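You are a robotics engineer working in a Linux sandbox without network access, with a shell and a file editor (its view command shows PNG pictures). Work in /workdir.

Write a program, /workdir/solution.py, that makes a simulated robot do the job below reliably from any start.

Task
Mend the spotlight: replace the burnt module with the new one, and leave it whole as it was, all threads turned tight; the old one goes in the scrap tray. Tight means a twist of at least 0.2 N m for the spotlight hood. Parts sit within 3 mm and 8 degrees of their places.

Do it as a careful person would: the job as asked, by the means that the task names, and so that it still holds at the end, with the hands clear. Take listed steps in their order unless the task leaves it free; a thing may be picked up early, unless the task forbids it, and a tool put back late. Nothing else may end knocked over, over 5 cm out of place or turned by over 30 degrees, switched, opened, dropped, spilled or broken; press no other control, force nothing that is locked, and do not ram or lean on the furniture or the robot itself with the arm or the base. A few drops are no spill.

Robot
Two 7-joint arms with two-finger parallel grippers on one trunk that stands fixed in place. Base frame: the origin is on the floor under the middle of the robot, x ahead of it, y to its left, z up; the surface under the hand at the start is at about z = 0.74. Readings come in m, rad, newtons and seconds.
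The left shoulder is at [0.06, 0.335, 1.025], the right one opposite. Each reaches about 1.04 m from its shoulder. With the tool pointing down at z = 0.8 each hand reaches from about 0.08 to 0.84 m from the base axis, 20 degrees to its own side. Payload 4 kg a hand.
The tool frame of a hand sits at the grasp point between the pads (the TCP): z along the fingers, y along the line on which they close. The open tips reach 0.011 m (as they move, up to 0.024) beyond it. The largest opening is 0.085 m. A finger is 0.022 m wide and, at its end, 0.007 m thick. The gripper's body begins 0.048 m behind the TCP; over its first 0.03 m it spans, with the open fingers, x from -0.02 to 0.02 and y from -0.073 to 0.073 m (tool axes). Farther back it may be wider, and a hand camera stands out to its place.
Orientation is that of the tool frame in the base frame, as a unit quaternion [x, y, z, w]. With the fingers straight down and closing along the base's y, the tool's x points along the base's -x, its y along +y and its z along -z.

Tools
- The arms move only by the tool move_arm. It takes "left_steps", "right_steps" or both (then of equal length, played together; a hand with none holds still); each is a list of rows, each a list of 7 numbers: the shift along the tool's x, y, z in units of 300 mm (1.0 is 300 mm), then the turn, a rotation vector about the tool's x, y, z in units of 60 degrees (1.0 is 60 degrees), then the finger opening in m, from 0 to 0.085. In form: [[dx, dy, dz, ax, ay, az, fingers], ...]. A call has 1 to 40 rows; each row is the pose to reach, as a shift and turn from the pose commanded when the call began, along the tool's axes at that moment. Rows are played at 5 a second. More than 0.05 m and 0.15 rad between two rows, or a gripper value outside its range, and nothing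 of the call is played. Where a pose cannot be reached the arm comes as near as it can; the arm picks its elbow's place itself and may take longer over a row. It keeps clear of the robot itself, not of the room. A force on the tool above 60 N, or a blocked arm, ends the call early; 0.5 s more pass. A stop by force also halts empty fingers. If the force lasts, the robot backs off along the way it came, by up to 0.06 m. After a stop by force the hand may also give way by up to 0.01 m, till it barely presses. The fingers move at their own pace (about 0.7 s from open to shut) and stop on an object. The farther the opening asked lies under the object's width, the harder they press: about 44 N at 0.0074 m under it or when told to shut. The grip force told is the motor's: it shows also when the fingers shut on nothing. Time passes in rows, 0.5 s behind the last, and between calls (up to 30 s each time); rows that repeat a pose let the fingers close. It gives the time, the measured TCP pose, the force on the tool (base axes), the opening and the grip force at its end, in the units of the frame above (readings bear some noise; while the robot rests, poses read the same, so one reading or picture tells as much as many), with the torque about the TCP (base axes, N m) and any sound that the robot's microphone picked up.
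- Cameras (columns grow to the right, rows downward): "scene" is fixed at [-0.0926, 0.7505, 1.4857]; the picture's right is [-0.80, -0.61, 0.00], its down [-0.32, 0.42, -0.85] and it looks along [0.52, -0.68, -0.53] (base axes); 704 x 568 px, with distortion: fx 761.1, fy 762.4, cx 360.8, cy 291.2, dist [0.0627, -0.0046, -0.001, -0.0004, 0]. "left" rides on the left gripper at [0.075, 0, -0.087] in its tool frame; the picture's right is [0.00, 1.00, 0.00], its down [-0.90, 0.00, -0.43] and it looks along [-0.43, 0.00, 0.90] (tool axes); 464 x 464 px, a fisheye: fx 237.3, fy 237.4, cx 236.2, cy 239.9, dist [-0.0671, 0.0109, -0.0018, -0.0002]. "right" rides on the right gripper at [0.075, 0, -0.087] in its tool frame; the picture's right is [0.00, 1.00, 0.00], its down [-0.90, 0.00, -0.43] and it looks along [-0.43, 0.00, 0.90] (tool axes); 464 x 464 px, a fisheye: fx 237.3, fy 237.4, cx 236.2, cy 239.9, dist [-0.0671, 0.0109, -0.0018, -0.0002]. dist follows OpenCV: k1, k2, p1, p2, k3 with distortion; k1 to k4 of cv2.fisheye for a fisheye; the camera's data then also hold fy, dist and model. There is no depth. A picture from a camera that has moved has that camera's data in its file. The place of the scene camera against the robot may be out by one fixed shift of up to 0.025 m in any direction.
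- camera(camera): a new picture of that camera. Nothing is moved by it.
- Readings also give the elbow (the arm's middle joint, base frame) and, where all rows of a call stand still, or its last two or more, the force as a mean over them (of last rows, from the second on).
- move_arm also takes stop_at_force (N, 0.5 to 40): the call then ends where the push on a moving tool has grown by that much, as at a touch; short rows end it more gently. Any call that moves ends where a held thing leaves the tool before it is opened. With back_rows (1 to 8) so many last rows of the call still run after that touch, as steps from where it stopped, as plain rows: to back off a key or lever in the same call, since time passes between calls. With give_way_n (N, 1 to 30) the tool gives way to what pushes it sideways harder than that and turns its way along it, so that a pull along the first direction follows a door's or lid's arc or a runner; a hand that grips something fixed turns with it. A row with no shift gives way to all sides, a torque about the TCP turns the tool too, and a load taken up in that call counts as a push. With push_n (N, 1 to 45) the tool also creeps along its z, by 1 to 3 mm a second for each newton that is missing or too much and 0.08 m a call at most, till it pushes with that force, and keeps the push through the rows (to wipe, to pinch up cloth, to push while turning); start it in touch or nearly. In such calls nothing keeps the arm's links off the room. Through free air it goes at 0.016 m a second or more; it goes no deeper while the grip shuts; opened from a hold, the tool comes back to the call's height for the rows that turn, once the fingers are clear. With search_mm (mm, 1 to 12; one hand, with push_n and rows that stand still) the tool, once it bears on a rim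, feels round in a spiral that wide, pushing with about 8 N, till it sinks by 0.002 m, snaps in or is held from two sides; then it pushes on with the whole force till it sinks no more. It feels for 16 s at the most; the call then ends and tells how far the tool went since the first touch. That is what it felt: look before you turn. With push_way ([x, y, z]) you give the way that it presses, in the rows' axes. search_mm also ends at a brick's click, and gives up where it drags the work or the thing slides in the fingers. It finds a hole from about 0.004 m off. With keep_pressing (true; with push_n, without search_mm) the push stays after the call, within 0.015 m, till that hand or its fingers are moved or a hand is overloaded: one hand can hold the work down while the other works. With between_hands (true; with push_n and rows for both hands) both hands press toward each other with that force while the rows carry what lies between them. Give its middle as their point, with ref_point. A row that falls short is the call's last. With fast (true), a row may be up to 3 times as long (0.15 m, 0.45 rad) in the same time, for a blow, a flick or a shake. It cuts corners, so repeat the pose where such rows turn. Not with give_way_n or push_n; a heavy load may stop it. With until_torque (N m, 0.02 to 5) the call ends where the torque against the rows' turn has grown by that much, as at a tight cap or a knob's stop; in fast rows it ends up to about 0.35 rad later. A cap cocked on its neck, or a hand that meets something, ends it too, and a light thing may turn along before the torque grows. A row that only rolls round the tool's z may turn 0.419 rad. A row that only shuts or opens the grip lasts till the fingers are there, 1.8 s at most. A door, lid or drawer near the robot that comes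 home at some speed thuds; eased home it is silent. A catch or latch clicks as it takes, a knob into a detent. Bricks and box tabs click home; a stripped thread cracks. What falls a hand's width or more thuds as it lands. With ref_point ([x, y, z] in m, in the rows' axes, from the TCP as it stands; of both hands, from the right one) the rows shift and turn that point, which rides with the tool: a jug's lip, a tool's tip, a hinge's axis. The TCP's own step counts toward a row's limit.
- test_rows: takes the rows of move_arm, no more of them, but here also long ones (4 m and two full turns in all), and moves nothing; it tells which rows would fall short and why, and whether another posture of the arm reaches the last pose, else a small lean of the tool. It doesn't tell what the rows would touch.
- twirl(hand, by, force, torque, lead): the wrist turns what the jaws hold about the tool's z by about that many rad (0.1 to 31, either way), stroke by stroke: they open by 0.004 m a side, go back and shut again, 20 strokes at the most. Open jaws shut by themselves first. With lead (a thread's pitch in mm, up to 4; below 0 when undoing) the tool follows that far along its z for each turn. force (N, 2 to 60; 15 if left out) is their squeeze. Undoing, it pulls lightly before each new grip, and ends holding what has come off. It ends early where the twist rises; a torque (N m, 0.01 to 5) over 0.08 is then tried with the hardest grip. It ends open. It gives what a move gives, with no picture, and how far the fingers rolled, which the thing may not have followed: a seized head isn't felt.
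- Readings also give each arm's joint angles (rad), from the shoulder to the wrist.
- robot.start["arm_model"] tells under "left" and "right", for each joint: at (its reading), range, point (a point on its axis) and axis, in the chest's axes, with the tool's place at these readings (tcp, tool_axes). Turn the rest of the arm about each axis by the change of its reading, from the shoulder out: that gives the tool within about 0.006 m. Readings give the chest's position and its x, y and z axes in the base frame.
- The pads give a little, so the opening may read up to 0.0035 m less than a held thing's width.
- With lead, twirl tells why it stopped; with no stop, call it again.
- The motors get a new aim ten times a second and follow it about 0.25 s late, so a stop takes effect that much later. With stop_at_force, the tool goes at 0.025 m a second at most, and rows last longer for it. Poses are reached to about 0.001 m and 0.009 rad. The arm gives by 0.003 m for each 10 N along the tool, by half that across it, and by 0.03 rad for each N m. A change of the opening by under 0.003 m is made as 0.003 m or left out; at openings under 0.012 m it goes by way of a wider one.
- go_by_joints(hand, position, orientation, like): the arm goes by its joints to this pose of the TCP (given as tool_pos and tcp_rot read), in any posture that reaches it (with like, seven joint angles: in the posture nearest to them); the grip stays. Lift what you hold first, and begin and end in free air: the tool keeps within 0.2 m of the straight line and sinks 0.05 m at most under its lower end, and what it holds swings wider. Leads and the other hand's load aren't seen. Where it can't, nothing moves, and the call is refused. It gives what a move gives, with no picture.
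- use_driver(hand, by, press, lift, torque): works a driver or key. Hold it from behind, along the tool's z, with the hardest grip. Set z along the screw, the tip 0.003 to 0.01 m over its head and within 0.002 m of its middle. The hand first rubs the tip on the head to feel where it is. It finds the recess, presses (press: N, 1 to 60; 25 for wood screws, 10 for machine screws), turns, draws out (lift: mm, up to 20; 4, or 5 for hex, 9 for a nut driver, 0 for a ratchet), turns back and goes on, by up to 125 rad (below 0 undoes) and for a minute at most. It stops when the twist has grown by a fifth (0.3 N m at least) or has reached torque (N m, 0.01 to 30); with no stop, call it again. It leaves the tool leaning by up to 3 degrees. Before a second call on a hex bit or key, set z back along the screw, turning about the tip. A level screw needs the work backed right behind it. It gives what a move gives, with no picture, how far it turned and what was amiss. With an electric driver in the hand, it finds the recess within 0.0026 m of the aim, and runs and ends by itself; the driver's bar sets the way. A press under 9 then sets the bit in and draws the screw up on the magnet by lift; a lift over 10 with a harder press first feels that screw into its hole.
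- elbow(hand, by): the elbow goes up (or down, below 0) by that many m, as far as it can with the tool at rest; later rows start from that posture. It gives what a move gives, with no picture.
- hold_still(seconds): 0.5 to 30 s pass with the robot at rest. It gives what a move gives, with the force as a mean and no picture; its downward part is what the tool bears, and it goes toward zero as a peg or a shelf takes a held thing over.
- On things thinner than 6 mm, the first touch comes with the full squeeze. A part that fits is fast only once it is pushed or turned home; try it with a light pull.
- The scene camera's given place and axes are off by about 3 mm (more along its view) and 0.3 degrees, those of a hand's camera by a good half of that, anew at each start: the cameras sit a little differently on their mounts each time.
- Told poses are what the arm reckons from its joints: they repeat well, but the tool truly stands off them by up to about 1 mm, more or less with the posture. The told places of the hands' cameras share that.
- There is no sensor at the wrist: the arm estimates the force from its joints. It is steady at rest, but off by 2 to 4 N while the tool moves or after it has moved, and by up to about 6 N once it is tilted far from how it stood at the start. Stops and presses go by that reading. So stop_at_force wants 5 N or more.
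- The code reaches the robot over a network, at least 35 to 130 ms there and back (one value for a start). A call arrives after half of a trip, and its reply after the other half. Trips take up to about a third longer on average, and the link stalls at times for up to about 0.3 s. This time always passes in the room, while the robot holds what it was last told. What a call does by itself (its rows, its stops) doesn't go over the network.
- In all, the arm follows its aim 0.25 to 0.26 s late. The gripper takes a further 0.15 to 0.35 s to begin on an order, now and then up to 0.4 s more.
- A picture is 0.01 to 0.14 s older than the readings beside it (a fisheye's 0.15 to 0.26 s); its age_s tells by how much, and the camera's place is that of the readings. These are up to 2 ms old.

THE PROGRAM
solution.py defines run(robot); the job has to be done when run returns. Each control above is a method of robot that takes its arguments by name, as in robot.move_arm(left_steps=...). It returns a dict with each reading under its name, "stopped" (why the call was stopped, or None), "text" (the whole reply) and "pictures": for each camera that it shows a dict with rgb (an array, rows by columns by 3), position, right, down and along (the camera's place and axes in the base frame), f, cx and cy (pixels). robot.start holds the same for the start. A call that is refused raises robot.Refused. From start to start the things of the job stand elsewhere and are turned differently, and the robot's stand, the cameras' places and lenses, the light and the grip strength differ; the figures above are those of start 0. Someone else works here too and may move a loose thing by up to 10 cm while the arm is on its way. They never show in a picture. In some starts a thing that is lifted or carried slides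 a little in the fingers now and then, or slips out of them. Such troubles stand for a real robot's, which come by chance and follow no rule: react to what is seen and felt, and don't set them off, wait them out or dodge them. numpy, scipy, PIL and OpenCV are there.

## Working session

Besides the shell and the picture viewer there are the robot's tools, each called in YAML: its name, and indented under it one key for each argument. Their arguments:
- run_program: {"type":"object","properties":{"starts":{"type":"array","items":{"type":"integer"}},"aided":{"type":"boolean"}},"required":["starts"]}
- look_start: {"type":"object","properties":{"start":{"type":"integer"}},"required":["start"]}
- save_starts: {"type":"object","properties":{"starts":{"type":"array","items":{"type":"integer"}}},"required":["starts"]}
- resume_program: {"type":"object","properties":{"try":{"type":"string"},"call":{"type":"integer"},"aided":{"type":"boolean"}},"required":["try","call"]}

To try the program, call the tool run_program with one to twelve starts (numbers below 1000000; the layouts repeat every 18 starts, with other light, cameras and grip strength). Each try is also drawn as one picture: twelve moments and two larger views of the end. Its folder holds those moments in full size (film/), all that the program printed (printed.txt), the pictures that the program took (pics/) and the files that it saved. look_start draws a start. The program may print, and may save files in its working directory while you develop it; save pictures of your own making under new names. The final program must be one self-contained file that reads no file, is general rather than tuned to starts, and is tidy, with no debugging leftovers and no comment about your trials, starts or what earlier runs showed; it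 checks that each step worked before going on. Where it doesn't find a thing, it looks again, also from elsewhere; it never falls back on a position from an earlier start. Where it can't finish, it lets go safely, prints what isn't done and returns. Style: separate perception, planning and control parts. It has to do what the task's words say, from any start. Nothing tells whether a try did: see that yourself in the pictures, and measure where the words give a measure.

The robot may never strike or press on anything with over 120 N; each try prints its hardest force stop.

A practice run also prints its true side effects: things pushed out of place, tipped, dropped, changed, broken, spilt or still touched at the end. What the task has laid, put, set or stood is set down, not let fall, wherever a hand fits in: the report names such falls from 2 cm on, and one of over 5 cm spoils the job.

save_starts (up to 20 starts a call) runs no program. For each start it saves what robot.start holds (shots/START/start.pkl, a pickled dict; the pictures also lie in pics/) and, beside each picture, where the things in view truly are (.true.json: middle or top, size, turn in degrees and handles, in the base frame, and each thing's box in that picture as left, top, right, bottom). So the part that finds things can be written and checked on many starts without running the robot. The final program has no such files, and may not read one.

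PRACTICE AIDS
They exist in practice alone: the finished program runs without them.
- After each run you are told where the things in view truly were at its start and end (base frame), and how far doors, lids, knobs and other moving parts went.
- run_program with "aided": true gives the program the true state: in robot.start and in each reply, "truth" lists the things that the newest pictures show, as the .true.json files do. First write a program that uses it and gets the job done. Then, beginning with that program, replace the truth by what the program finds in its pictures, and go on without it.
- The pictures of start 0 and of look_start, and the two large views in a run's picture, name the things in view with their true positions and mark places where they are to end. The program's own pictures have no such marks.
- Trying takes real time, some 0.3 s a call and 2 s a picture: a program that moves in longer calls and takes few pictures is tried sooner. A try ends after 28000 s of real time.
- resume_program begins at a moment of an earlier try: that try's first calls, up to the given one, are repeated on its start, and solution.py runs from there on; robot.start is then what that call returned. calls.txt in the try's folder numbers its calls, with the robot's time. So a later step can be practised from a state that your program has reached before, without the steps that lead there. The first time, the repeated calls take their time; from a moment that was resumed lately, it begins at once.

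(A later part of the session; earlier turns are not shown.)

```bash
cd /workdir && cat dev/src/e_job.py
```

```text
# ======================================================================================================
# The job
# ======================================================================================================

ATTEMPTS = 12
LOOKOUTS = (0.54, 0.18, rad(18)), (0.36, 0.17, 0.0), (0.50, 0.42, rad(12))    # x, y to the arm's own side, lean
NUDGES = [(0, 0, 0), (0, 0, 0), (1, 0, 0), (-1, 0, 0), (0, 1, 0), (0, -1, 0), (0, 0, 3), (0, 0, -3), (0, 0, 0)]  # mm, degrees
TIGHT = 0.45       # N m: well over the twist that is asked for, as the arm only estimates it
STROKES = 14


class Job:
    def __init__(self, robot):
        self.link = Link(robot)
        self.arms = self.link.arms
        self.bench = None
        self.worker = self.holder = None
        self.first_heading = self.working_heading = None
        self.holding = self.opened = self.tight = self.scrapped = False

    @property
    def mended(self):
        return self.opened and self.tight and self.bench.stack == [BODY, NEW, OPTICS, HOOD]

    @property
    def turned(self):
        return self.first_heading is not None and abs(wrap(self.bench.lamp.heading - self.first_heading)) > rad(8)

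    def left_to_do(self):
        replaced = self.bench is not None and NEW in self.bench.stack
        steps = [("replace the module", replaced), ("close the lamp and tighten its hood", self.mended),
                 ("turn the lamp back", not self.turned), ("put the burnt module in the tray", self.scrapped)]
        return [step for step, done in steps if not done]

    def attempt(self):
        """Take stock, and do what is left of the job."""
        if self.opened:
            self.inspect(held=False)
            self.find_loose_parts()
        else:
            self.find_things()
        if not self.mended:
            self.make_ready()
            self.mend()
            self.release_lamp()
        if self.turned:
            self.turn_lamp(self.first_heading)
        self.scrap()

    # Looking ------------------------------------------------------------------------------------------

    def survey(self):
        """Yield the views of the table so far, each time from one more pair of places."""
        views = []
        for x, y, lean in LOOKOUTS:
            waiting = list(self.arms.values())
            for arm in 2 * waiting:
                if arm in waiting:
                    with suppress(Trouble):
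                        arm.take_posture(Pose(np.array([x, y * arm.side.sign, 1.03]), 0.0, lean))
                        waiting.remove(arm)
            views += [arm.look() for arm in self.arms.values()]
            yield views

    def find_things(self):
        for views in self.survey():
            lamp, tray, module = find_lamp(views), find_tray(views, *WORKSPACE), find_loose(views, NEW, *WORKSPACE)
            if lamp and tray and module is not None:
                break
        if not (lamp and tray):
            raise Trouble("the lamp and the tray were not both found")
        self.bench = Bench(lamp, tray, [BODY, OLD, OPTICS, HOOD], {}, self.link.failed)
        if module is None:
            self.find_loose_parts()
        else:
            self.bench.places[NEW] = module
            self.bench.bare, self.bench.border = map_table(views, self.bench.posts())
        if self.first_heading is None:
            self.first_heading = lamp.heading
        side, self.working_heading = self.bench.choose_roles()
        self.worker, self.holder = self.arms[side], self.arms[OTHER[side]]

    def find_loose_parts(self):
        """Look at all that stands on the table besides the lamp and the tray, and stand up what has fallen over."""
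        bench = self.bench
        known = [bench.places.pop(part) for part in bench.loose]
        self.withdraw()
        *_, views = self.survey()
        bench.tray = find_tray(views, *WORKSPACE) or bench.tray
        beside_lamp = list(bench.lamp.axis + circle(0.045, 0.0, bench.lamp.heading + rad([60, 120, 180, 240, 300])))
        found, visited = [], []
        while bench.missing:
            places = [place for place in find_strays(views, bench.posts()) + known + beside_lamp
                      if bench.has_room(place, 0.0) and all(apart(place, other) > 0.02 for other in visited)]
            if not places:
                break
            visited.append(places[0])
            stacked = [OPTICS] * (REFLECTOR in bench.missing and LENS in bench.missing)
            fallen = self.examine(places[0], bench.missing + stacked)
            if fallen and bench.has_room(fallen.centre, -0.005):
                found.append(fallen)
                bench.places[fallen.part] = bench.ground(fallen.centre)
        bench.bare, bench.border = map_table(views, bench.posts())
        for fallen in found:
            self.stand_up(fallen)
        self.withdraw()
        if set(bench.missing) - {OLD}:
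            raise Trouble("not found: " + ", ".join(part.name for part in bench.missing))

    def examine(self, place, parts, half=0.021):
        """Which of the parts lies near a place and how, or None."""
        options = [(15 * apart(point, place) + abs(side.stretch(Pose(point, 0.0)) - 0.45) - arm.calibrated, arm, point)
                   for side, arm in self.arms.items() for point in side.vantage_points(place)]
        if not options:
            return None
        cost, arm, point = min(options, key=lambda option: option[0])
        self.arms[OTHER[arm.side]].withdraw()
        may_lean = arm.calibrated or not self.bench.has_room(place, 0.035)
        return identify(self.circle(arm, point), parts, self.bench.ground(place), half, may_lean)

    def circle(self, arm, place):
        """Views of a place from three sides."""
        poses = [arm.side.pose(at(place, TRAVEL), roll) for roll in rad([50, 170, 290])]
        if abs(poses[-1].yaw - arm.aim.yaw) < abs(poses[0].yaw - arm.aim.yaw):
            poses.reverse()
        views = []
        for pose in poses:
            arm.travel(pose, opening=0.085, roughly=True)
            views.append(arm.look())
        return views

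    def calibrate_camera(self, views, axis):
        offset, misfit = calibrate(views, axis)
        if misfit < 0.001:
            self.worker.camera_offset, self.worker.calibrated = offset, True
            for view in views:
                view.correct(offset)

    def inspect(self, held=True):
        """See which part is on top of the lamp, and return whether it is seated.  Unless the lamp has been held
        since the last look, its place is taken anew."""
        bench = self.bench
        for attempt in range(4):
            views = self.circle(self.worker, bench.lamp.axis)
            found = find_top(views, bench.lamp.axis)
            if found and not self.worker.calibrated:
                self.calibrate_camera(views, found[1])
                found = find_top(views, bench.lamp.axis)
            heading = found and find_heading(views, found[1])
            if self.worker.calibrated and heading is not None:
                break
            foot = find_in_lamp(views[-1:], bench.stack[-1], bench.lamp.axis, 0.13)
            if not found and foot is not None:
                bench.lamp = replace(bench.lamp, axis=at(foot, TABLE))
                if not self.opened:
                    raise Trouble("the lamp has been moved")
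        else:
            raise Trouble("the lamp could not be made out")
        top, foot = found
        seated = -0.006 < foot[2] - top.seat < top.play
        anew = not held or seated and top in (BODY, HOOD)
        bench.lamp = Lamp(at(foot, TABLE) if anew else bench.lamp.axis, heading)
        bench.note_top(top, foot)
        self.track(views)
        return seated and apart(foot, bench.lamp.axis) < 0.003

    def track(self, views):
        """Take note of the loose parts, and of the shut lamp, if the views show them in a new place."""
        bench = self.bench
        if HOOD in bench.stack and not self.holding and find_in_lamp(views, HOOD, bench.lamp.axis, 0.012) is None:
            foot = find_in_lamp(views, HOOD, bench.lamp.axis, 0.12, least=0.8)
            if foot is not None:
                bench.lamp = replace(bench.lamp, axis=at(foot, TABLE))
        for part in bench.loose:
            if find_loose(views, part, bench.places[part], 0.012) is None:
                foot = find_loose(views, part, bench.places[part], 0.12, least=0.75)
                if foot is not None and apart(foot, bench.lamp.axis) > BODY.radius + part.radius:
                    bench.places[part] = bench.ground(foot)

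    def sight(self, arm, part):
        """Look at a loose part and note its place.  Return the view and how far the part was from its old place."""
        view, before = arm.look(), self.bench.places[part]
        foot = find_loose([view], part, before, 0.015)
        if foot is None:
            arm.travel(arm.aim.level(max(TRAVEL, arm.aim.position[2])))
            view = arm.look()
            foot = find_loose([view], part, before, 0.14)
        if foot is None:
            raise Trouble(f"the {part.name} is not where it was")
        self.bench.places[part] = fit_rims([view], part, self.bench.ground(foot))
        self.track([view])
        return view, apart(self.bench.places[part], before)

    # Handling -----------------------------------------------------------------------------------------

    def straddle(self, arm, part, pose):
        """Come down with the open fingers on either side of a part."""
        arm.travel(pose.level(max(pose.position[2] + 0.045, self.bench.safe_height)), opening=part.opening)
        if arm.feel(pose.position[2] - arm.aim.position[2], force=10):
            raise arm.failure(pose, f"the fingers met something on their way to the {part.name}")

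    def grip(self, arm, part):
        arm.set_fingers(part.squeeze)
        if not arm.holds(2 * part.radius):
            raise Trouble(f"the fingers did not close on the {part.name}")

    def pick_up(self, arm, part, for_lamp=False):
        """Take a loose part, looking on the way whether it is still there.  For the lamp it is taken upright."""
        bench, holes = self.bench, None
        for attempt in range(8):
            foot = bench.places[part]
            cost, pose = (bench.best_grasp(arm.side, part, foot, arm.aim, upright=for_lamp) if holes is None
                          else bench.keyed_grasp(arm.side, holes, arm.aim))
            if cost > 10 or for_lamp and not bench.leads_to_lamp(arm.side, part, foot):
                raise Trouble(f"the {part.name} lies where the {arm.side.name} hand cannot take it")
            hover = pose.level(max(foot[2] + part.height + 0.05, bench.safe_height))
            if attempt and arm.is_at(hover, tolerance=0.012):
                self.straddle(arm, part, pose)
                if self.sight(arm, part)[1] < 0.004 and arm.is_at(pose):
                    break
            else:
                arm.travel(hover, opening=part.opening)
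                view, moved = self.sight(arm, part)
                keyed = for_lamp and part is NEW and moved < 0.012
                holes = find_holes(view, bench.places[part]) if keyed else None
        else:
            raise arm.failure(pose, f"the {part.name} did not stay in its place")
        self.grip(arm, part)
        arm.note_part(part, fit_rims([arm.look()], part, bench.places.pop(part), 0.005))

    def carry(self, arm, goal, floor=TABLE):
        way = self.bench.route(arm.side, arm.part, arm.aim, goal, floor)
        arm.go(way[0], step=0.01)
        arm.go(*way[1:], pause=False)

    def set_down(self, arm, opening=None):
        """Lower the held part till it stands, and let go of it.  Return whether nothing was in the way."""
        part, ground = arm.part, self.bench.ground(arm.foot)
        for attempt in range(2):
            arm.feel(ground[2] - 0.006 - arm.foot[2])
            arm.look_at_part()
            if arm.foot[2] < ground[2] + 0.004:
                self.bench.places[part] = at(arm.foot, ground[2])
                arm.release(opening or part.opening, self.bench.ceiling + 0.05)
                return True
        return False

    def park(self, arm, future=None):
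        """Put the held part on the table, where it can be taken again."""
        bench, taker = self.bench, self.worker.side
        if arm.part is OLD:
            future, taker = future or bench.turning(self.first_heading), bench.tray_side
        self.track([arm.look()])
        for attempt in range(4):
            self.carry(arm, bench.parking(arm.side, arm.part, arm.aim, future or bench, taker))
            self.track([arm.look()])
            if bench.has_room(arm.foot, 0.055) and self.set_down(arm):
                return
            bench.rule_out(arm.foot)
        raise Trouble(f"something was in the way wherever the {arm.part.name} was to go")

    def shift(self, part, future):
        """Move a loose part to a better place, with the hand that reaches it best."""
        def cost(arm):
            return (self.bench.best_grasp(arm.side, part, self.bench.places[part], arm.aim)[0]
                    + 0.3 * (arm is self.holder))

        arm = min(self.arms.values(), key=cost)
        self.arms[OTHER[arm.side]].withdraw()
        self.pick_up(arm, part)
        self.park(arm, future)
        if arm is self.holder:
            arm.withdraw()

    def stand_up(self, fallen):
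        """Tip a fallen part till it stands upright.  The burnt module only has to lie flat or in the tray."""
        bench, part = self.bench, fallen.part
        for attempt in range(6):
            bench.places[part] = bench.ground(fallen.centre)
            if fallen.tilt == 0 or part is OLD and (fallen.tilt == np.pi or bench.tray.contains(fallen.centre)):
                return
            expected = self.tip(fallen)
            fallen = self.examine(expected.centre, [part], 0.048)
            if fallen is None:
                raise Trouble(f"the {part.name} has rolled away")
            if 0 < fallen.tilt < np.pi and fallen.axis @ expected.axis < 0:
                fallen = replace(fallen, axis=-fallen.axis)
        raise Trouble(f"the {part.name} does not stand up")

    def tip(self, fallen):
        """Take a fallen part and put it on free table, tipped towards upright.  Return how it was let go of."""
        bench, part = self.bench, fallen.part
        side, pose, lean = bench.tipping_grasp(fallen)
        arm = self.arms[side]
        self.arms[OTHER[side]].withdraw()
        self.straddle(arm, part, pose)
        self.grip(arm, part)
        arm.note_part(part, fallen.centre)
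        bench.places.pop(part, None)
        goal = bench.tipping_place(side, lean)
        self.carry(arm, replace(goal, lean=pose.lean), floor=TRAY_RIM)
        self.carry(arm, goal, floor=TRAY_RIM)
        for attempt in range(3):
            if arm.position[2] > TABLE + 0.05 or not attempt:
                arm.feel(TABLE + 0.01 - arm.aim.position[2])
        expected = Fallen(part, arm.foot, goal.frame @ pose.frame.T @ fallen.axis)
        arm.release(part.opening, TRAVEL)
        arm.go(replace(arm.aim, lean=0.0))
        return expected

    def withdraw(self):
        for arm in self.arms.values():
            arm.withdraw()

    # The lamp as a whole ------------------------------------------------------------------------------

    def make_ready(self):
        """Clear the way, turn the lamp's box towards the holding hand and hold it."""
        bench = self.bench
        future = bench.turning(self.working_heading, self.holder.side)
        for part in bench.loose:
            if future.is_in_the_way(part) or part is not OLD and not future.is_handy(
                    self.worker.side, part, bench.places[part]):
                self.shift(part, future)
        self.holder.withdraw()
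        seated = self.inspect(held=False)
        if seated and HOOD in bench.stack and abs(wrap(self.working_heading - bench.lamp.heading)) > rad(4):
            self.turn_lamp(self.working_heading)
        self.hold_lamp()

    def turn_lamp(self, heading):
        """Turn the shut lamp on the table by its hood."""
        arm, bench = self.worker, self.bench
        turn = wrap(heading - bench.lamp.heading)
        future = bench.turning(heading)
        for part in bench.loose:
            if future.is_in_the_way(part):
                self.shift(part, future)
        pose = arm.side.grasp(HOOD, at(bench.lamp.axis, HOOD.seat), np.mean(ROLLS)).turned(-turn / 2)
        self.straddle(arm, HOOD, pose)
        self.grip(arm, HOOD)
        arm.go(pose.turned(turn), turn=0.1)
        arm.release(HOOD.opening, TRAVEL)
        self.inspect(held=False)
        if abs(wrap(heading - bench.lamp.heading)) > rad(6):
            self.tight = self.tight and turn < 0
            raise Trouble("the lamp did not turn with its hood")

    def hold_lamp(self):
        arm, lamp = self.holder, self.bench.lamp
        self.worker.travel(self.worker.side.pose(at(lamp.axis, TRAVEL), np.mean(STROKE)))
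        pose = arm.side.hold(lamp)
        arm.travel(pose.backed(0.07), opening=HOLD_OPENING)
        foot = find_in_lamp([self.worker.look()], self.bench.stack[-1], lamp.axis, 0.004)
        if foot is None:
            raise Trouble("the lamp has been moved")
        self.holding = True
        if arm.move(pose, step=0.005, stop_at_force=12):
            raise Trouble("the fingers met something on their way to the lamp's box")
        arm.set_fingers(0.0)
        if not arm.holds(BOX_WIDTH):
            raise Trouble("the fingers did not close on the lamp's box")
        self.bench.taken = arm.side.spheres(pose, BOX_WIDTH)

    def release_lamp(self):
        arm = self.holder
        self.holding, self.bench.taken = False, None
        arm.go(arm.aim.backed(0.07), opening=HOLD_OPENING, step=0.02)
        arm.withdraw()

    # Opening and closing ------------------------------------------------------------------------------

    def mend(self):
        """Take parts out down to the bare pins and put parts in up to the hood.  One that sits badly is redone."""
        bench = self.bench
        for step in range(16):
            seated = self.inspect(held=step > 0)
            top = bench.stack[-1]
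            if set(bench.missing) - {OLD}:
                raise Trouble("no longer in the lamp: " + ", ".join(part.name for part in bench.missing))
            if OLD in bench.stack or not seated or top is HOOD and not self.tight:
                self.take_out(top)
            elif top is not HOOD:
                self.put_in(bench.next_part)
            else:
                return
        raise Trouble("the parts did not stay in their seats")

    def stroke_ends(self):
        """The yaws at which a stroke that loosens the hood begins and ends."""
        return sorted(self.worker.side.pose(self.bench.lamp.axis, roll).yaw for roll in STROKE)

    def take_out(self, part):
        arm, bench = self.worker, self.bench
        foot = bench.places[part]
        cost, pose = bench.best_grasp(arm.side, part, foot, arm.aim, upright=True)
        if cost > 10:
            raise Trouble(f"the {part.name} is out of reach")
        self.straddle(arm, part, replace(pose, yaw=self.stroke_ends()[0]) if part is HOOD else pose)
        self.grip(arm, part)
        if part is HOOD:
            self.unscrew(foot[2] - HOOD.seat)
        arm.note_part(part, arm.position - part.grip * UP)
        del bench.places[bench.stack.pop()]
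        self.park(arm)

    def unscrew(self, risen):
        """Turn the gripped hood till it follows a light pull."""
        arm = self.worker
        self.opened, self.tight = True, False
        first, last = self.stroke_ends()
        rise = PITCH * (last - first) / (2 * np.pi)
        for stroke in range(STROKES):
            arm.go(Pose(arm.aim.position + rise * UP, last))
            risen += rise
            if risen > THREAD_LENGTH - rise / 2:
                turned = arm.aim
                if not arm.feel(0.006, force=8):
                    return
                arm.move(turned)
            arm.go(replace(arm.aim, yaw=first), opening=0.068)
            self.grip(arm, HOOD)
        raise Trouble("the hood does not come off")

    def put_in(self, part):
        arm, bench = self.worker, self.bench
        beneath = bench.stack[-1]
        target = at(bench.lamp.axis + bench.places[beneath], 0.0) / 2 + (beneath.top + 0.006) * UP
        self.pick_up(arm, part, for_lamp=True)
        if part is NEW:
            yaw = bench.seating_yaw(arm.side, arm.aim.yaw + bench.lamp.pins - find_holes(arm.look(), arm.foot))
        elif part is HOOD:
            yaw = self.stroke_ends()[1]
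        else:
            yaw = bench.best_grasp(arm.side, part, at(target, part.seat), arm.aim, upright=True)[1].yaw
        self.carry(arm, Pose(at(target, part.seat + part.grip), yaw))
        self.seat(target, part.seat + THREAD_LENGTH * (part is HOOD))
        bench.stack.append(part)
        if part is HOOD:
            self.screw_on()
        arm.release(part.opening, TRAVEL)

    def seat(self, target, rest):
        """Line the held part up at a target and lower it to the height at which it rests.  Where it stops short,
        try again a little to the side."""
        arm, part = self.worker, self.worker.part
        view = arm.look_at_part()
        for x, y, turn in NUDGES:
            yaw = arm.aim.yaw
            if part is NEW:
                yaw += wrap(self.bench.lamp.pins - find_holes(view, arm.foot), np.pi) + rad(turn)
            arm.settle(target + np.array([x, y, 0]) / 1000, yaw)
            arm.feel(rest - 0.005 - arm.foot[2], force=10 if part is NEW else 7)
            arm.look_at_part()
            if arm.foot[2] < rest + (0.003 if part is HOOD else part.play):
                return
            gap = arm.foot[2] - rest
            arm.go(arm.aim.shifted((target[2] - arm.foot[2]) * UP), step=0.01)
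            view = arm.look_at_part()
        if gap > 0.004:
            raise Trouble(f"the {part.name} does not go into its seat")
        arm.feel(rest - 0.005 - arm.foot[2])

    def screw_on(self):
        """Turn the held hood down its thread, and tighten it."""
        arm = self.worker
        arm.part = None
        last, first = self.stroke_ends()
        start = Pose(at(self.bench.lamp.axis, HOOD.seat + HOOD.grip + THREAD_LENGTH / 2), first)
        for stroke in range(STROKES):
            sink = PITCH * (arm.aim.yaw - last) / (2 * np.pi)
            stopped = arm.move(Pose(arm.aim.position - sink * UP, last), turn=0.1, until_torque=0.4)
            arm.go(start, opening=0.068)
            slack = arm.twist
            self.grip(arm, HOOD)
            if stopped and self.tighten(slack):
                self.tight = True
                return
        raise Trouble("the hood's thread does not take")

    def tighten(self, slack):
        """Turn on in small steps.  Return whether the twist rose far enough over its slack reading."""
        arm, twists = self.worker, [0.0]
        for step in range(30):
            arm.move(arm.aim.turned(-0.015))
            twists.append(arm.twist - slack)
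            if np.mean(twists[-2:]) > TIGHT:
                return True
        return False

    # Tidying up ---------------------------------------------------------------------------------------

    def scrap(self):
        bench = self.bench
        arm = self.arms[bench.tray_side]
        if OLD not in bench.loose:
            raise Trouble(f"the {OLD.name} was not found")
        if not bench.tray.contains(bench.places[OLD]):
            if bench.best_grasp(arm.side, OLD, bench.places[OLD], arm.aim)[0] > 10:
                self.shift(OLD, bench)
            self.arms[OTHER[arm.side]].withdraw()
            self.pick_up(arm, OLD)
            self.carry_to_tray(arm)
            if not self.set_down(arm, opening=0.054):
                raise Trouble("something is in the way in the tray")
            self.sight(arm, OLD)
        self.scrapped = bench.tray.contains(bench.places[OLD])
        if not self.scrapped:
            raise Trouble(f"the {OLD.name} is not in the tray")

    def carry_to_tray(self, arm):
        bench = self.bench
        for attempt in range(4):
            centre = bench.ground(bench.tray.centre)
            pose = bench.best_grasp(arm.side, OLD, centre, arm.aim)[1]
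            if pose is None:
                raise Trouble("the tray is out of reach")
            self.carry(arm, pose, floor=TRAY_RIM)
            tray = find_tray([arm.look()], centre, 0.12)
            if tray is None:
                raise Trouble("the tray is not where it was")
            bench.tray = tray
            if apart(tray.centre, centre) < 0.012:
                return
        raise Trouble("the tray did not stay in its place")

    def let_go(self):
        """Set down what is held and take both hands clear, the one on the lamp's box last."""
        for arm in sorted(self.arms.values(), key=lambda arm: arm is self.holder):
            with suppress(Trouble):
                if arm.part:
                    self.park(arm)
            with suppress(Trouble):
                if arm.part:
                    arm.feel(TABLE - arm.foot[2])
            with suppress(Trouble):
                if arm is self.holder and self.holding:
                    self.release_lamp()
                elif arm.aim.position[2] < TRAVEL:
                    arm.release(min(0.085, max(arm.opening, arm.width + 0.015)), TRAVEL)
                arm.withdraw()


def run(robot):
    job = Job(robot)
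    for attempt in range(ATTEMPTS):
        try:
            job.attempt()
        except Trouble as trouble:
            print(f"Interrupted: {trouble}.")
        job.let_go()
        if not job.left_to_do():
            print("The spotlight is mended, and the burnt module is in the scrap tray.")
            return
    print("Not done: " + "; ".join(job.left_to_do()) + ".")
```

```bash
cd /workdir && cat dev/src/a_common.py dev/src/b_perception.py
```

```text
"""Replace the burnt module of a spotlight.

One hand holds the lamp by its driver box.  The other unscrews the hood, lifts out the optics (lens and
reflector) and the burnt module, sets the new module on its pins and closes the lamp again.  The burnt
module goes in the scrap tray.  Everything is found with the two hand cameras.  The lamp is inspected after
each step, and the next step follows from what is seen.
"""
import time
from contextlib import suppress
from dataclasses import dataclass, replace
from itertools import product

import cv2
import numpy as np
from scipy import ndimage
from scipy.spatial.transform import Rotation

# ======================================================================================================
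# Geometry (metres, radians, base frame)
# ======================================================================================================

rad = np.radians
UP = np.array([0.0, 0.0, 1.0])
TABLE = 0.74


@dataclass(frozen=True)
class Part:
    """A round part of the lamp and the way in which it is taken."""
    name: str
    radius: float
    height: float
    seat: float             # height of its foot when it sits in the lamp
    grip: float = 0.0228    # height of the TCP over its foot when it is held
    opening: float = 0.062  # finger opening to go round it
    squeeze: float = 0.033  # finger opening asked to hold it
    play: float = 0.0035    # if it is seen higher than this over its seat, it is not home

    @property
    def top(self):
        return self.seat + self.height


BODY = Part("lamp body", 0.029, 0.075, TABLE)
OLD = Part("burnt module", 0.021, 0.014, 0.808)
NEW = Part("new module", 0.021, 0.014, 0.808)
OPTICS = Part("lens and reflector", 0.0235, 0.031, 0.819, 0.0235, 0.068, 0.038, 0.0015)
REFLECTOR = replace(OPTICS, name="reflector", height=0.022)
LENS = replace(OPTICS, name="lens", height=0.013, seat=0.837, grip=0.0255)
HOOD = Part("hood", 0.029, 0.055, 0.800, 0.040, 0.085, 0.0, 0.0015)

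PITCH, THREAD_LENGTH = 0.002, 0.006
PIN_OFFSET = 0.0139
BOX_OFFSET, BOX_LENGTH, BOX_WIDTH, BOX_TOP = 0.078, 0.100, 0.036, 0.773
TRAY_SIZE, TRAY_RIM, TRAY_FLOOR = (0.13, 0.11), 0.772, 0.744


class Trouble(Exception):
    """A step did not work."""


def unit(angle):
    return np.array([np.cos(angle), np.sin(angle), 0.0])


def bearing(vector):
    return float(np.arctan2(vector[1], vector[0]))


def wrap(angle, period=2 * np.pi):
    return (angle + period / 2) % period - period / 2


def at(point, z):
    return np.array([point[0], point[1], z])


def apart(a, b):
    """Distance of two points as seen from above."""
    return float(np.hypot(a[0] - b[0], a[1] - b[1]))


@dataclass(frozen=True)
class Pose:
    """A pose of the TCP.  The fingers point down and lean towards `yaw`; the camera is on the other side."""
    position: np.ndarray
    yaw: float
    lean: float = 0.0

    @property
    def frame(self):
        return Rotation.from_euler("ZY", [self.yaw, np.pi - self.lean]).as_matrix()

    def level(self, z):
        return replace(self, position=at(self.position, z))

    def shifted(self, shift):
        return replace(self, position=self.position + shift)

    def backed(self, distance):
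        return self.shifted(-distance * self.frame[:, 2])

    def turned(self, angle):
        return replace(self, yaw=self.yaw + angle)

    def towards(self, other, share):
        return Pose(self.position + share * (other.position - self.position),
                    self.yaw + share * (other.yaw - self.yaw), self.lean + share * (other.lean - self.lean))


@dataclass(frozen=True)
class Lamp:
    """The lamp's axis, and the direction in which its driver box lies."""
    axis: np.ndarray
    heading: float

    @property
    def box(self):
        return at(self.axis + BOX_OFFSET * unit(self.heading), BOX_TOP)

    @property
    def pins(self):
        """Direction of the line through the two pins that carry the module."""
        return self.heading + np.pi / 2


@dataclass(frozen=True)
class Fallen:
    """A part as it has come to rest: its middle, and the direction from its foot to its top."""
    part: Part
    centre: np.ndarray
    axis: np.ndarray

    @property
    def tilt(self):
        return float(np.arccos(np.clip(self.axis[2], -1, 1)))

    @property
    def depth(self):
        """How far it reaches below its middle."""
        return self.part.radius * np.sin(self.tilt) + self.part.height / 2 * abs(self.axis[2])


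@dataclass(frozen=True)
class Tray:
    centre: np.ndarray
    angle: float

    def contains(self, point):
        along = [(point - self.centre) @ unit(self.angle + turn) for turn in (0, np.pi / 2)]
        return bool(np.all(np.abs(along) < np.array(TRAY_SIZE) / 2))


# ======================================================================================================
# Perception
# ======================================================================================================

TABLE_HUE = np.array([-0.67, -0.29])    # log(red / green) and log(blue / green) of the table top
WORKSPACE = np.array([0.57, 0.0, TABLE]), 0.58    # middle and half width of the square that is searched
FOUND = 0.55    # least match, from 0 to 1, at which a thing counts as seen


def ramp(value, zero, one):
    return np.clip((value - zero) / (one - zero), 0, 1)


def circle(radius, height, angles):
    return np.stack([radius * np.cos(angles), radius * np.sin(angles), np.full(len(angles), height)], axis=-1)


def lattice(*ranges):
    return np.stack(np.meshgrid(*ranges, indexing="ij"), axis=-1).reshape(-1, len(ranges))


def around(half, step):
    count = round(half / step)
    return np.arange(-count, count + 1) * step


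class View:
    """A fisheye picture, its camera, and how well each pixel matches each of the colours on the bench."""

    def __init__(self, picture, tool_frame, camera_offset):
        self.tool_frame = tool_frame
        self.told_position = np.array(picture["position"])
        self.correct(camera_offset)
        self.axes = np.array([picture["right"], picture["down"], picture["along"]])
        self.focal = np.array([picture["f"], picture["fy"]])
        self.centre = np.array([picture["cx"], picture["cy"]])
        self.distortion = picture["dist"]

        image = cv2.GaussianBlur(picture["rgb"].astype(np.float32), (0, 0), 0.8) + 6
        hue = np.log(image[..., [0, 2]] / image[..., [1]])
        greenish = (hue[..., 0] < -0.3) & (hue[..., 1] < -0.08) & (image[..., 1] > 50)
        level = 145.0
        if greenish.mean() > 0.02:
            hue += np.clip(TABLE_HUE - np.median(hue[greenish], axis=0), -0.1, 0.1).astype(np.float32) / 2
            level = np.median(image[..., 1][greenish])
        red, blue, light = hue[..., 0], hue[..., 1], image.max(axis=2) / np.float32(level)
        self.layers = {
            "table": ramp(red, -0.25, -0.42) * ramp(light, 0.15, 0.28),
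            "plain": ramp(np.abs(red + 0.04), 0.26, 0.14) * ramp(blue, -0.22, -0.12) * ramp(light, 0.22, 0.36),
            "yellow": ramp(blue, -0.08, -0.25) * ramp(red, -0.15, -0.03) * ramp(red, 0.4, 0.25),
            "brown": ramp(red, 0.04, 0.12) * ramp(red, 0.65, 0.45) * ramp(blue, -0.04, -0.12),
            "red": ramp(red, 0.4, 0.6),
            "lens": ramp(blue - red, 0.07, 0.14) * ramp(blue, -0.04, 0.01) * ramp(light, 0.8, 1.1),
            "glass": ramp(blue - red, 0.07, 0.14) * ramp(blue, -0.16, -0.08) * ramp(light, 0.5, 0.7),
            "light": np.log(image[..., 2] + 20),
            "edges": np.dstack([np.sqrt(image.mean(axis=2)) / 10, red * ramp(light, 0.1, 0.4),
                                blue * ramp(light, 0.1, 0.4) / 2]),
        }
        self.layers["ground"] = np.maximum(self.layers["table"], self.layers["red"])
        self.layers["dark"] = ramp(light, 0.7, 0.55) * (1 - np.maximum(self.layers["ground"], self.layers["brown"]))
        self.layers["pale"] = self.layers["plain"] * (1 - np.maximum(self.layers["dark"], self.layers["lens"]))

    def correct(self, camera_offset):
        self.position = self.told_position + self.tool_frame @ camera_offset

    def project(self, points):
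        local = (points - self.position) @ self.axes.T
        radius = np.hypot(local[..., 0], local[..., 1]) + 1e-12
        angle = np.arctan2(radius, local[..., 2])
        bent = angle * np.polyval([*self.distortion[::-1], 1], angle ** 2)
        return local[..., :2] * (bent / radius)[..., None] * self.focal + self.centre

    def sample(self, layer, points):
        """Values of a layer at an array of rows by columns of points.  "not" before its name inverts it."""
        if layer.startswith("not "):
            return 1 - self.sample(layer[4:], points)
        pixels = self.project(points).astype(np.float32)
        return cv2.remap(self.layers[layer].astype(np.float32), pixels, None, cv2.INTER_LINEAR)

    def contrast(self, outside, inside):
        """How much of an edge there is between pairs of points, from 0 to 1."""
        return np.tanh(np.linalg.norm(self.sample("edges", outside) - self.sample("edges", inside), axis=-1) / 0.3)


class Plan:
    """A square grid on the bench, onto which pictures are laid out as seen from above."""

    def __init__(self, middle, half, step):
        self.step = step
        steps = around(half, step)
        self.points = (lattice(steps, steps, [0.0]) + at(middle, 0.0)).reshape(len(steps), len(steps), 3)

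    def layer(self, view, name, z):
        return view.sample(name, self.points + z * UP)

    def ring_mean(self, values, inner, outer):
        steps = around(outer + self.step, self.step)
        distance = np.hypot(steps[:, None], steps[None])
        kernel = ramp(distance, outer + self.step / 2, outer - self.step / 2)
        if inner:
            kernel *= ramp(distance, inner - self.step / 2, inner + self.step / 2)
        return cv2.filter2D(values, -1, (kernel / kernel.sum()).astype(np.float32))

    def peak(self, values, margin=0.0):
        """The place and the value of the greatest of the values that lies no nearer than `margin` to the edge."""
        inner = (slice(round(margin / self.step), len(values) - round(margin / self.step)),) * 2
        index = np.unravel_index(np.argmax(values[inner]), values[inner].shape)
        return self.points[inner][index], float(values[inner][index])


# What a part looks like from above: rings of (colour, height over its foot, radii, share that is enough).
LOOKS = {
    BODY: [("plain", 0.068, 0, 0.021, 0.9), ("not plain", 0.068, 0.032, 0.038, 0.4)],
    OLD: [("brown", 0.011, 0.010, 0.019, 0.85), ("not brown", 0.011, 0.024, 0.029, 0.9)],
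    NEW: [("yellow", 0.014, 0, 0.0055, 0.9), ("plain", 0.011, 0.011, 0.019, 0.85),
          ("not brown", 0.011, 0.011, 0.019, 0.9)],
    OPTICS: [("lens", 0.031, 0, 0.019, 0.9), ("not lens", 0.031, 0.026, 0.031, 0.9)],
    LENS: [("lens", 0.013, 0, 0.019, 0.9), ("not lens", 0.013, 0.026, 0.031, 0.9)],
    REFLECTOR: [("dark", 0.022, 0.0205, 0.023, 0.8), ("not dark", 0.022, 0.026, 0.031, 0.4)],
    HOOD: [("plain", 0.055, 0.0215, 0.0275, 1.0), ("not plain", 0.055, 0.010, 0.018, 0.7)],
}
SHUT_LOOKS = [("plain", 0.055, 0.0215, 0.0275, 1.0), ("plain", 0.055, 0.0245, 0.0275, 0.9),
              ("not lens", 0.055, 0.0215, 0.0275, 0.8), ("lens", 0.048, 0, 0.014, 0.9)]    # the hood with the lens in it

# The circular edges of a part: (radius, height over its foot, half of the arc that shows on the camera's side).
WHOLE, NEAR = np.pi, 1.0
MODULE_RIMS = [(0.0208, 0.011, WHOLE), (0.0068, 0.014, WHOLE), (0.0208, 0.0, NEAR)]
RIMS = {
    BODY: [(0.0243, 0.068, WHOLE)],
    OLD: MODULE_RIMS,
    NEW: MODULE_RIMS,
    OPTICS: [(0.0235, 0.031, WHOLE)],
    LENS: [(0.0235, 0.013, WHOLE)],
    REFLECTOR: [(0.0235, 0.022, WHOLE)],
    HOOD: [(0.029, 0.055, WHOLE), (0.020, 0.055, WHOLE)],
}

# The colour of a part from any side, and the length of its wall.  The optics are known by the height of their lens.
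OUTLINES = {OLD: ("brown", 0.011), NEW: ("pale", 0.011), OPTICS: ("glass", 0.009), LENS: ("glass", 0.009),
            REFLECTOR: ("dark", 0.022), HOOD: ("pale", 0.055)}


def spot(views, looks, middle, half, hidden=0.0):
    """The place of a foot near `middle` that best matches the looks, and how well it does, from 0 to 1.
    `hidden`, from 0 to 1, is how far a match in the best view alone is enough."""
    plan = Plan(middle, half + 0.045, 0.002 if half > 0.05 else 0.001)
    scores = []
    for view in views:
        score = 1.0
        for colour, height, inner, outer, enough in looks:
            share = plan.ring_mean(plan.layer(view, colour, middle[2] + height), inner, outer)
            score = score * (0.9 * np.minimum(1, share / enough) + 0.1 * share)
        scores.append(score)
    place, score = plan.peak(hidden * np.max(scores, axis=0) + (1 - hidden) * np.mean(scores, axis=0), 0.045)
    return at(place, middle[2]), score


def rim_strength(view, part, feet, blur):
    """How much of an edge lies on the rims of a part, for each of several places of its foot."""
    facing = bearing(view.position - feet.mean(axis=0))
    outside, inside = (np.vstack([circle(radius + side * blur, height, facing + around(arc, 0.015 / np.sqrt(radius)))
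                                  for radius, height, arc in RIMS[part]]) for side in (1, -1))
    return view.contrast(feet[:, None] + outside, feet[:, None] + inside).mean(axis=1)


def fit_rims(views, part, foot, sideways=0.004, upwards=0.0):
    """Refine the place of a part's foot by its rims."""
    towards_cameras = np.mean([view.position for view in views], axis=0) - foot - RIMS[part][0][1] * UP
    directions = np.array([[1, 0, 0], [0, 1, 0], towards_cameras / towards_cameras[2]])
    for step, blur in ((0.0008, 0.001), (0.0003, 0.0007), (0.0001, 0.0006)):
        feet = foot + lattice(around(sideways, step), around(sideways, step), around(upwards, 2 * step)) @ directions
        foot = feet[np.argmax(sum(rim_strength(view, part, feet, blur) for view in views))]
        sideways, upwards = 1.2 * step, 3 * step * (upwards > 0)
    return foot


def find_loose(views, part, middle, half, least=FOUND):
    """The foot of a part that stands on the table or in the tray near `middle`, or None."""
    looks = LOOKS[part] + [("ground", 0.0, part.radius + 0.008, part.radius + 0.016, 0.35)]
    foot, score = spot(views, looks, middle, half, hidden=0.7)
    return foot if score > least else None


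def find_in_lamp(views, part, axis, half, least=FOUND):
    """The foot of a part that is on top of the lamp near `axis`, or None."""
    foot, score = spot(views, SHUT_LOOKS if part is HOOD else LOOKS[part], at(axis, part.seat), half)
    return foot if score > least else None


def find_top(views, axis):
    """The uppermost part of the lamp at `axis` and the place of its foot, or None."""
    for part in (HOOD, OPTICS, REFLECTOR, OLD, NEW, BODY):
        foot = find_in_lamp(views, part, axis, 0.012, least=0.7)
        if foot is None:
            continue
        if part is OPTICS:
            on_module, score = spot(views, LOOKS[LENS], at(foot, NEW.top), 0.004)
            if score > spot(views, LOOKS[OPTICS], foot, 0.004)[1]:
                part, foot = LENS, on_module
        upwards = 0.0 if part is BODY else 0.008
        return part, fit_rims(views, part, foot + upwards / 2 * UP, 0.003, upwards)
    return None


def find_slide(view, part, foot):
    """Where the foot of a held part is that may have slid down in the fingers."""
    feet = foot - np.arange(-0.002, 0.02, 0.0002)[:, None] * UP
    return feet[np.argmax(rim_strength(view, part, feet, 0.0006))]


def outline_match(view, part, centres, axes):
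    """How well the outline of a part shows, from 0 to 1, for each of several middles and axes."""
    def normalised(vectors):
        return vectors / np.linalg.norm(vectors, axis=-1, keepdims=True)

    colour, length = OUTLINES[part]
    sight = normalised(centres - view.position)
    across = normalised(np.cross(sight, axes) + 1e-9)
    along = np.cross(across, sight)
    radial = np.cross(across, axes) * np.sign(np.sum(sight * axes, axis=1))[:, None]
    angles = np.r_[rad(np.arange(7.5, 360, 15)), 0, 0, 0, np.pi, np.pi, np.pi][:, None]
    ends = np.r_[np.sign(np.sin(angles[:-6, 0])), -0.6, 0, 0.6, -0.6, 0, 0.6][:, None]
    points = (centres[:, None] + ends * length / 2 * axes[:, None]
              + part.radius * (np.cos(angles) * across[:, None] + np.sin(angles) * radial[:, None]))
    facing = np.abs(np.sum(sight * axes, axis=1))[:, None, None] + 0.1
    outwards = 0.0016 * normalised(facing * np.cos(angles) * across[:, None] + np.sin(angles) * along[:, None])
    edge = view.contrast(points + outwards, points - outwards).mean(axis=1)
    filling = view.sample(colour, centres[:, None] + 0.85 * (points - centres[:, None])).mean(axis=1)
    return edge * np.minimum(1, filling / 0.5)


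def fit_outline(views, part, places, tilt):
    """How well a part at about this tilt matches the views at the best of some places, and how it lies there."""
    def best(options):
        centres = options[:, :3]
        axes = Rotation.from_rotvec(options[:, 3:] @ np.eye(2, 3)).apply(UP)
        scores = np.mean([outline_match(view, part, centres, axes) for view in views], axis=0)
        index = np.argmax(scores)
        return options[index], float(scores[index]), Fallen(part, centres[index], axes[index])

    rise = 0.0265 if part is OPTICS else part.radius * np.sin(tilt) + part.height / 2 * np.cos(tilt)
    option = best(np.array([[*(place + rise * UP), *(tilt * unit(angle)[:2])] for place in places
                            for angle in rad(np.arange(0, 360, 15) if tilt else [0])]))[0]
    for step in (0.002, 0.002, 0.002, 0.001, 0.0005):
        shifts, turns = around(step, step), around(40 * step, 40 * step) if tilt else [0.0]
        option, score, fallen = best(option + lattice(shifts, shifts, shifts, turns, turns))
    return score - 0.05 * np.sin(2 * tilt) ** 2 - 0.01 * (tilt > 0), fallen


def is_upright(views, fallen):
    """Whether a part that lies flat shows its top.  The lens has a darker ring round the boss on its underside."""
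    part = fallen.part
    if part is OPTICS:
        return True
    if part is LENS:
        rings = fallen.centre + np.array([circle(radius, 0.0045, around(3, 0.1)) for radius in (0.0155, 0.0205)])
        return np.median([np.subtract(*view.sample("light", rings)) for view in views]) < 0.11
    mirror = [("not dark", 0.016, 0.0, 0.016, 0.5)] * (part is REFLECTOR)
    return spot(views, LOOKS[part] + mirror, fallen.centre - part.height / 2 * UP, 0.003)[1] > 0.7


def identify(views, parts, ground, half, may_lean):
    """Which of the parts lies near a place on the ground and how, or None."""
    places = ground + lattice(around(half, 0.003), around(half, 0.003), [0.0])
    tilts = rad([0, 30, 60, 90] if may_lean else [0, 90])
    fits = [fit_outline(views, part, places, tilt) for part in parts for tilt in tilts if part is not OPTICS or not tilt]
    score, fallen = max(fits, key=lambda fit: fit[0])
    if score < 0.6:
        return None
    if abs(fallen.axis[2]) > np.cos(rad(12)):
        return replace(fallen, axis=UP if is_upright(views, fallen) else -UP)
    return fallen


def find_strays(views, posts):
    """Places on the table at which something besides the known posts hides the ground in all views."""
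    plan = Plan(*WORKSPACE, 0.003)
    hidden = [np.maximum(plan.layer(view, "not ground", TABLE + 0.012), plan.layer(view, "glass", TABLE + 0.012))
              for view in views]
    ground = ndimage.binary_opening(np.min(hidden, axis=0) < 0.3, iterations=4)
    near_ground = ndimage.distance_transform_edt(~ground) * plan.step < 0.04
    free = ndimage.distance_transform_edt(np.pad(near_ground, 1))[1:-1, 1:-1] * plan.step > 0.055
    for x, y, top, radius in posts:
        free &= np.linalg.norm(plan.points - [x, y, 0], axis=2) > radius + 0.004 + 0.08 * (top - TABLE)
    share = np.min([plan.ring_mean(layer * free, 0, 0.024) for layer in hidden], axis=0)
    share = ndimage.gaussian_filter(share, 1)
    peaks = (share == ndimage.maximum_filter(share, 11)) & (share > 0.14)
    return [at(place, TABLE) for place in plan.points[peaks][np.argsort(-share[peaks])]]


def find_holes(view, foot):
    """Direction of the line through the two holes of a module."""
    angles = np.arange(360) * rad(1)
    points = np.array([foot + circle(PIN_OFFSET + shift, 0.011, angles) for shift in (-0.001, 0, 0.001)])
    light = view.sample("light", points).mean(axis=0)
    depth = ndimage.grey_closing(light, size=45, mode="wrap") - light
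    folded = ndimage.gaussian_filter1d(np.sqrt(depth.reshape(2, -1) + 0.01).sum(axis=0), 3, mode="wrap")
    near = np.argmax(folded) + np.arange(-12, 13)
    weights = np.maximum(folded[near % 180] - (folded.max() + np.median(folded)) / 2, 1e-9)
    return float(rad(near @ weights / weights.sum()))


def find_heading(views, axis):
    """The direction from the lamp's axis to its driver box, or None."""
    def top(headings, across, along):
        local = lattice(across, along) + [BOX_OFFSET, 0]
        turned = (local[:, 0] + 1j * local[:, 1]) * np.exp(1j * headings[:, None])
        return at(axis, BOX_TOP) + np.stack([turned.real, turned.imag, np.zeros(turned.shape)], axis=-1)

    def edges(view, headings):
        along, across, both = around(0.045, 0.005), around(0.012, 0.004), np.array([-1, 1])
        sides = [np.hstack([top(headings, both * (BOX_WIDTH / 2 + gap), along),
                            top(headings, across, both * (BOX_LENGTH / 2 + gap))]) for gap in (0.001, -0.001)]
        return view.contrast(*sides).mean(axis=1)

    headings = rad(np.arange(-180, 180, 1.0))
    points = top(headings, around(0.015, 0.005), around(0.047, 0.005))
    shows = np.mean([(view.sample("plain", points) - 2 * view.sample("table", points)).mean(axis=1)
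                     for view in views], axis=0)
    headings = headings[np.argmax(shows)] + rad(around(10, 0.25))
    strength = np.mean([edges(view, headings) for view in views], axis=0)
    return float(headings[np.argmax(strength)]) if shows.max() > 0.3 else None


def find_lamp(views):
    """The shut lamp, anywhere on the table, or None."""
    looks = SHUT_LOOKS + [("table", TABLE - HOOD.seat, 0.036, 0.044, 0.35), ("not table", -0.03, 0, 0.025, 0.8)]
    foot, score = spot(views, looks, at(WORKSPACE[0], HOOD.seat), WORKSPACE[1], hidden=0.7)
    heading = find_heading(views[:2], foot) if score > FOUND else None
    return None if heading is None else Lamp(at(foot, TABLE), heading)


def find_tray(views, middle, half):
    """The tray near `middle`, or None.  What a hand hides of it counts neither for nor against a place."""
    plan = Plan(middle, half + 0.09, 0.003)
    evidence = np.mean([plan.layer(view, "red", TRAY_RIM) - plan.layer(view, "table", TRAY_RIM) for view in views],
                       axis=0)
    steps = around(0.09, plan.step)
    best = -np.inf, None
    for angle in rad(np.arange(0, 180, 3)):
        along = lattice(steps, steps, [0.0]) @ np.array([unit(angle), unit(angle + np.pi / 2)]).T
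        kernel = ramp(np.max(np.abs(along) - np.array(TRAY_SIZE) / 2, axis=1), 0.0015, -0.0015).reshape(len(steps), -1)
        place, score = plan.peak(cv2.filter2D(evidence, -1, (kernel / kernel.sum()).astype(np.float32)), 0.09)
        if score > best[0]:
            best = score, Tray(at(place, TABLE), float(angle))
    return best[1] if best[0] > 0.3 else None


def map_table(views, posts):
    """Points of bare table, and points on the outline of what stands on it besides the known posts."""
    plan = Plan(*WORKSPACE, 0.005)
    bare = np.any([plan.layer(view, "table", TABLE) > 0.5 for view in views], axis=0)
    known, taken = np.zeros_like(bare), np.zeros_like(bare)
    for view in views:
        hidden = np.zeros(bare.shape, np.uint8)
        for x, y, top, radius in posts:
            scale = (view.position[2] - TABLE) / (view.position[2] - top)
            ends = np.array([[x, y], view.position[:2] + scale * ([x, y] - view.position[:2])])
            first, last = np.round((ends - plan.points[0, 0, :2]) / plan.step).astype(int)[:, ::-1].tolist()
            cv2.line(hidden, first, last, 1, int(2 * (scale * radius + 0.014) / plan.step))
        known |= hidden > 0
        taken |= (plan.layer(view, "plain", TABLE) > 0.5) & (hidden == 0)
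    taken = ndimage.binary_closing(ndimage.binary_opening(taken & ~bare, np.ones((3, 3))), np.ones((5, 5)))
    outline = taken & ~ndimage.binary_erosion(taken)
    inside = ndimage.distance_transform_edt(ndimage.binary_closing(bare | known & ~taken)) * plan.step > 0.04
    return plan.points[::3, ::3][inside[::3, ::3]] + TABLE * UP, plan.points[outline][::2, :2]


def calibrate(views, axis):
    """From views of the shut hood at several wrist rolls: how far the camera stands off its told place, in
    tool axes, and how far the views disagree."""
    feet = [fit_rims([view], HOOD, at(axis, HOOD.seat), 0.006, 0.006) for view in views]
    z = np.median([foot[2] for foot in feet])
    seen = np.array([fit_rims([view], HOOD, at(foot, z), 0.005) for view, foot in zip(views, feet)])
    terms = np.vstack([np.hstack([np.eye(3)[:, :2], -view.tool_frame]) for view in views])
    measured = (seen - HOOD.seat * UP).ravel()
    solution = np.linalg.lstsq(terms, measured, rcond=None)[0]
    return solution[2:], float(np.abs(terms @ solution - measured).max())
```

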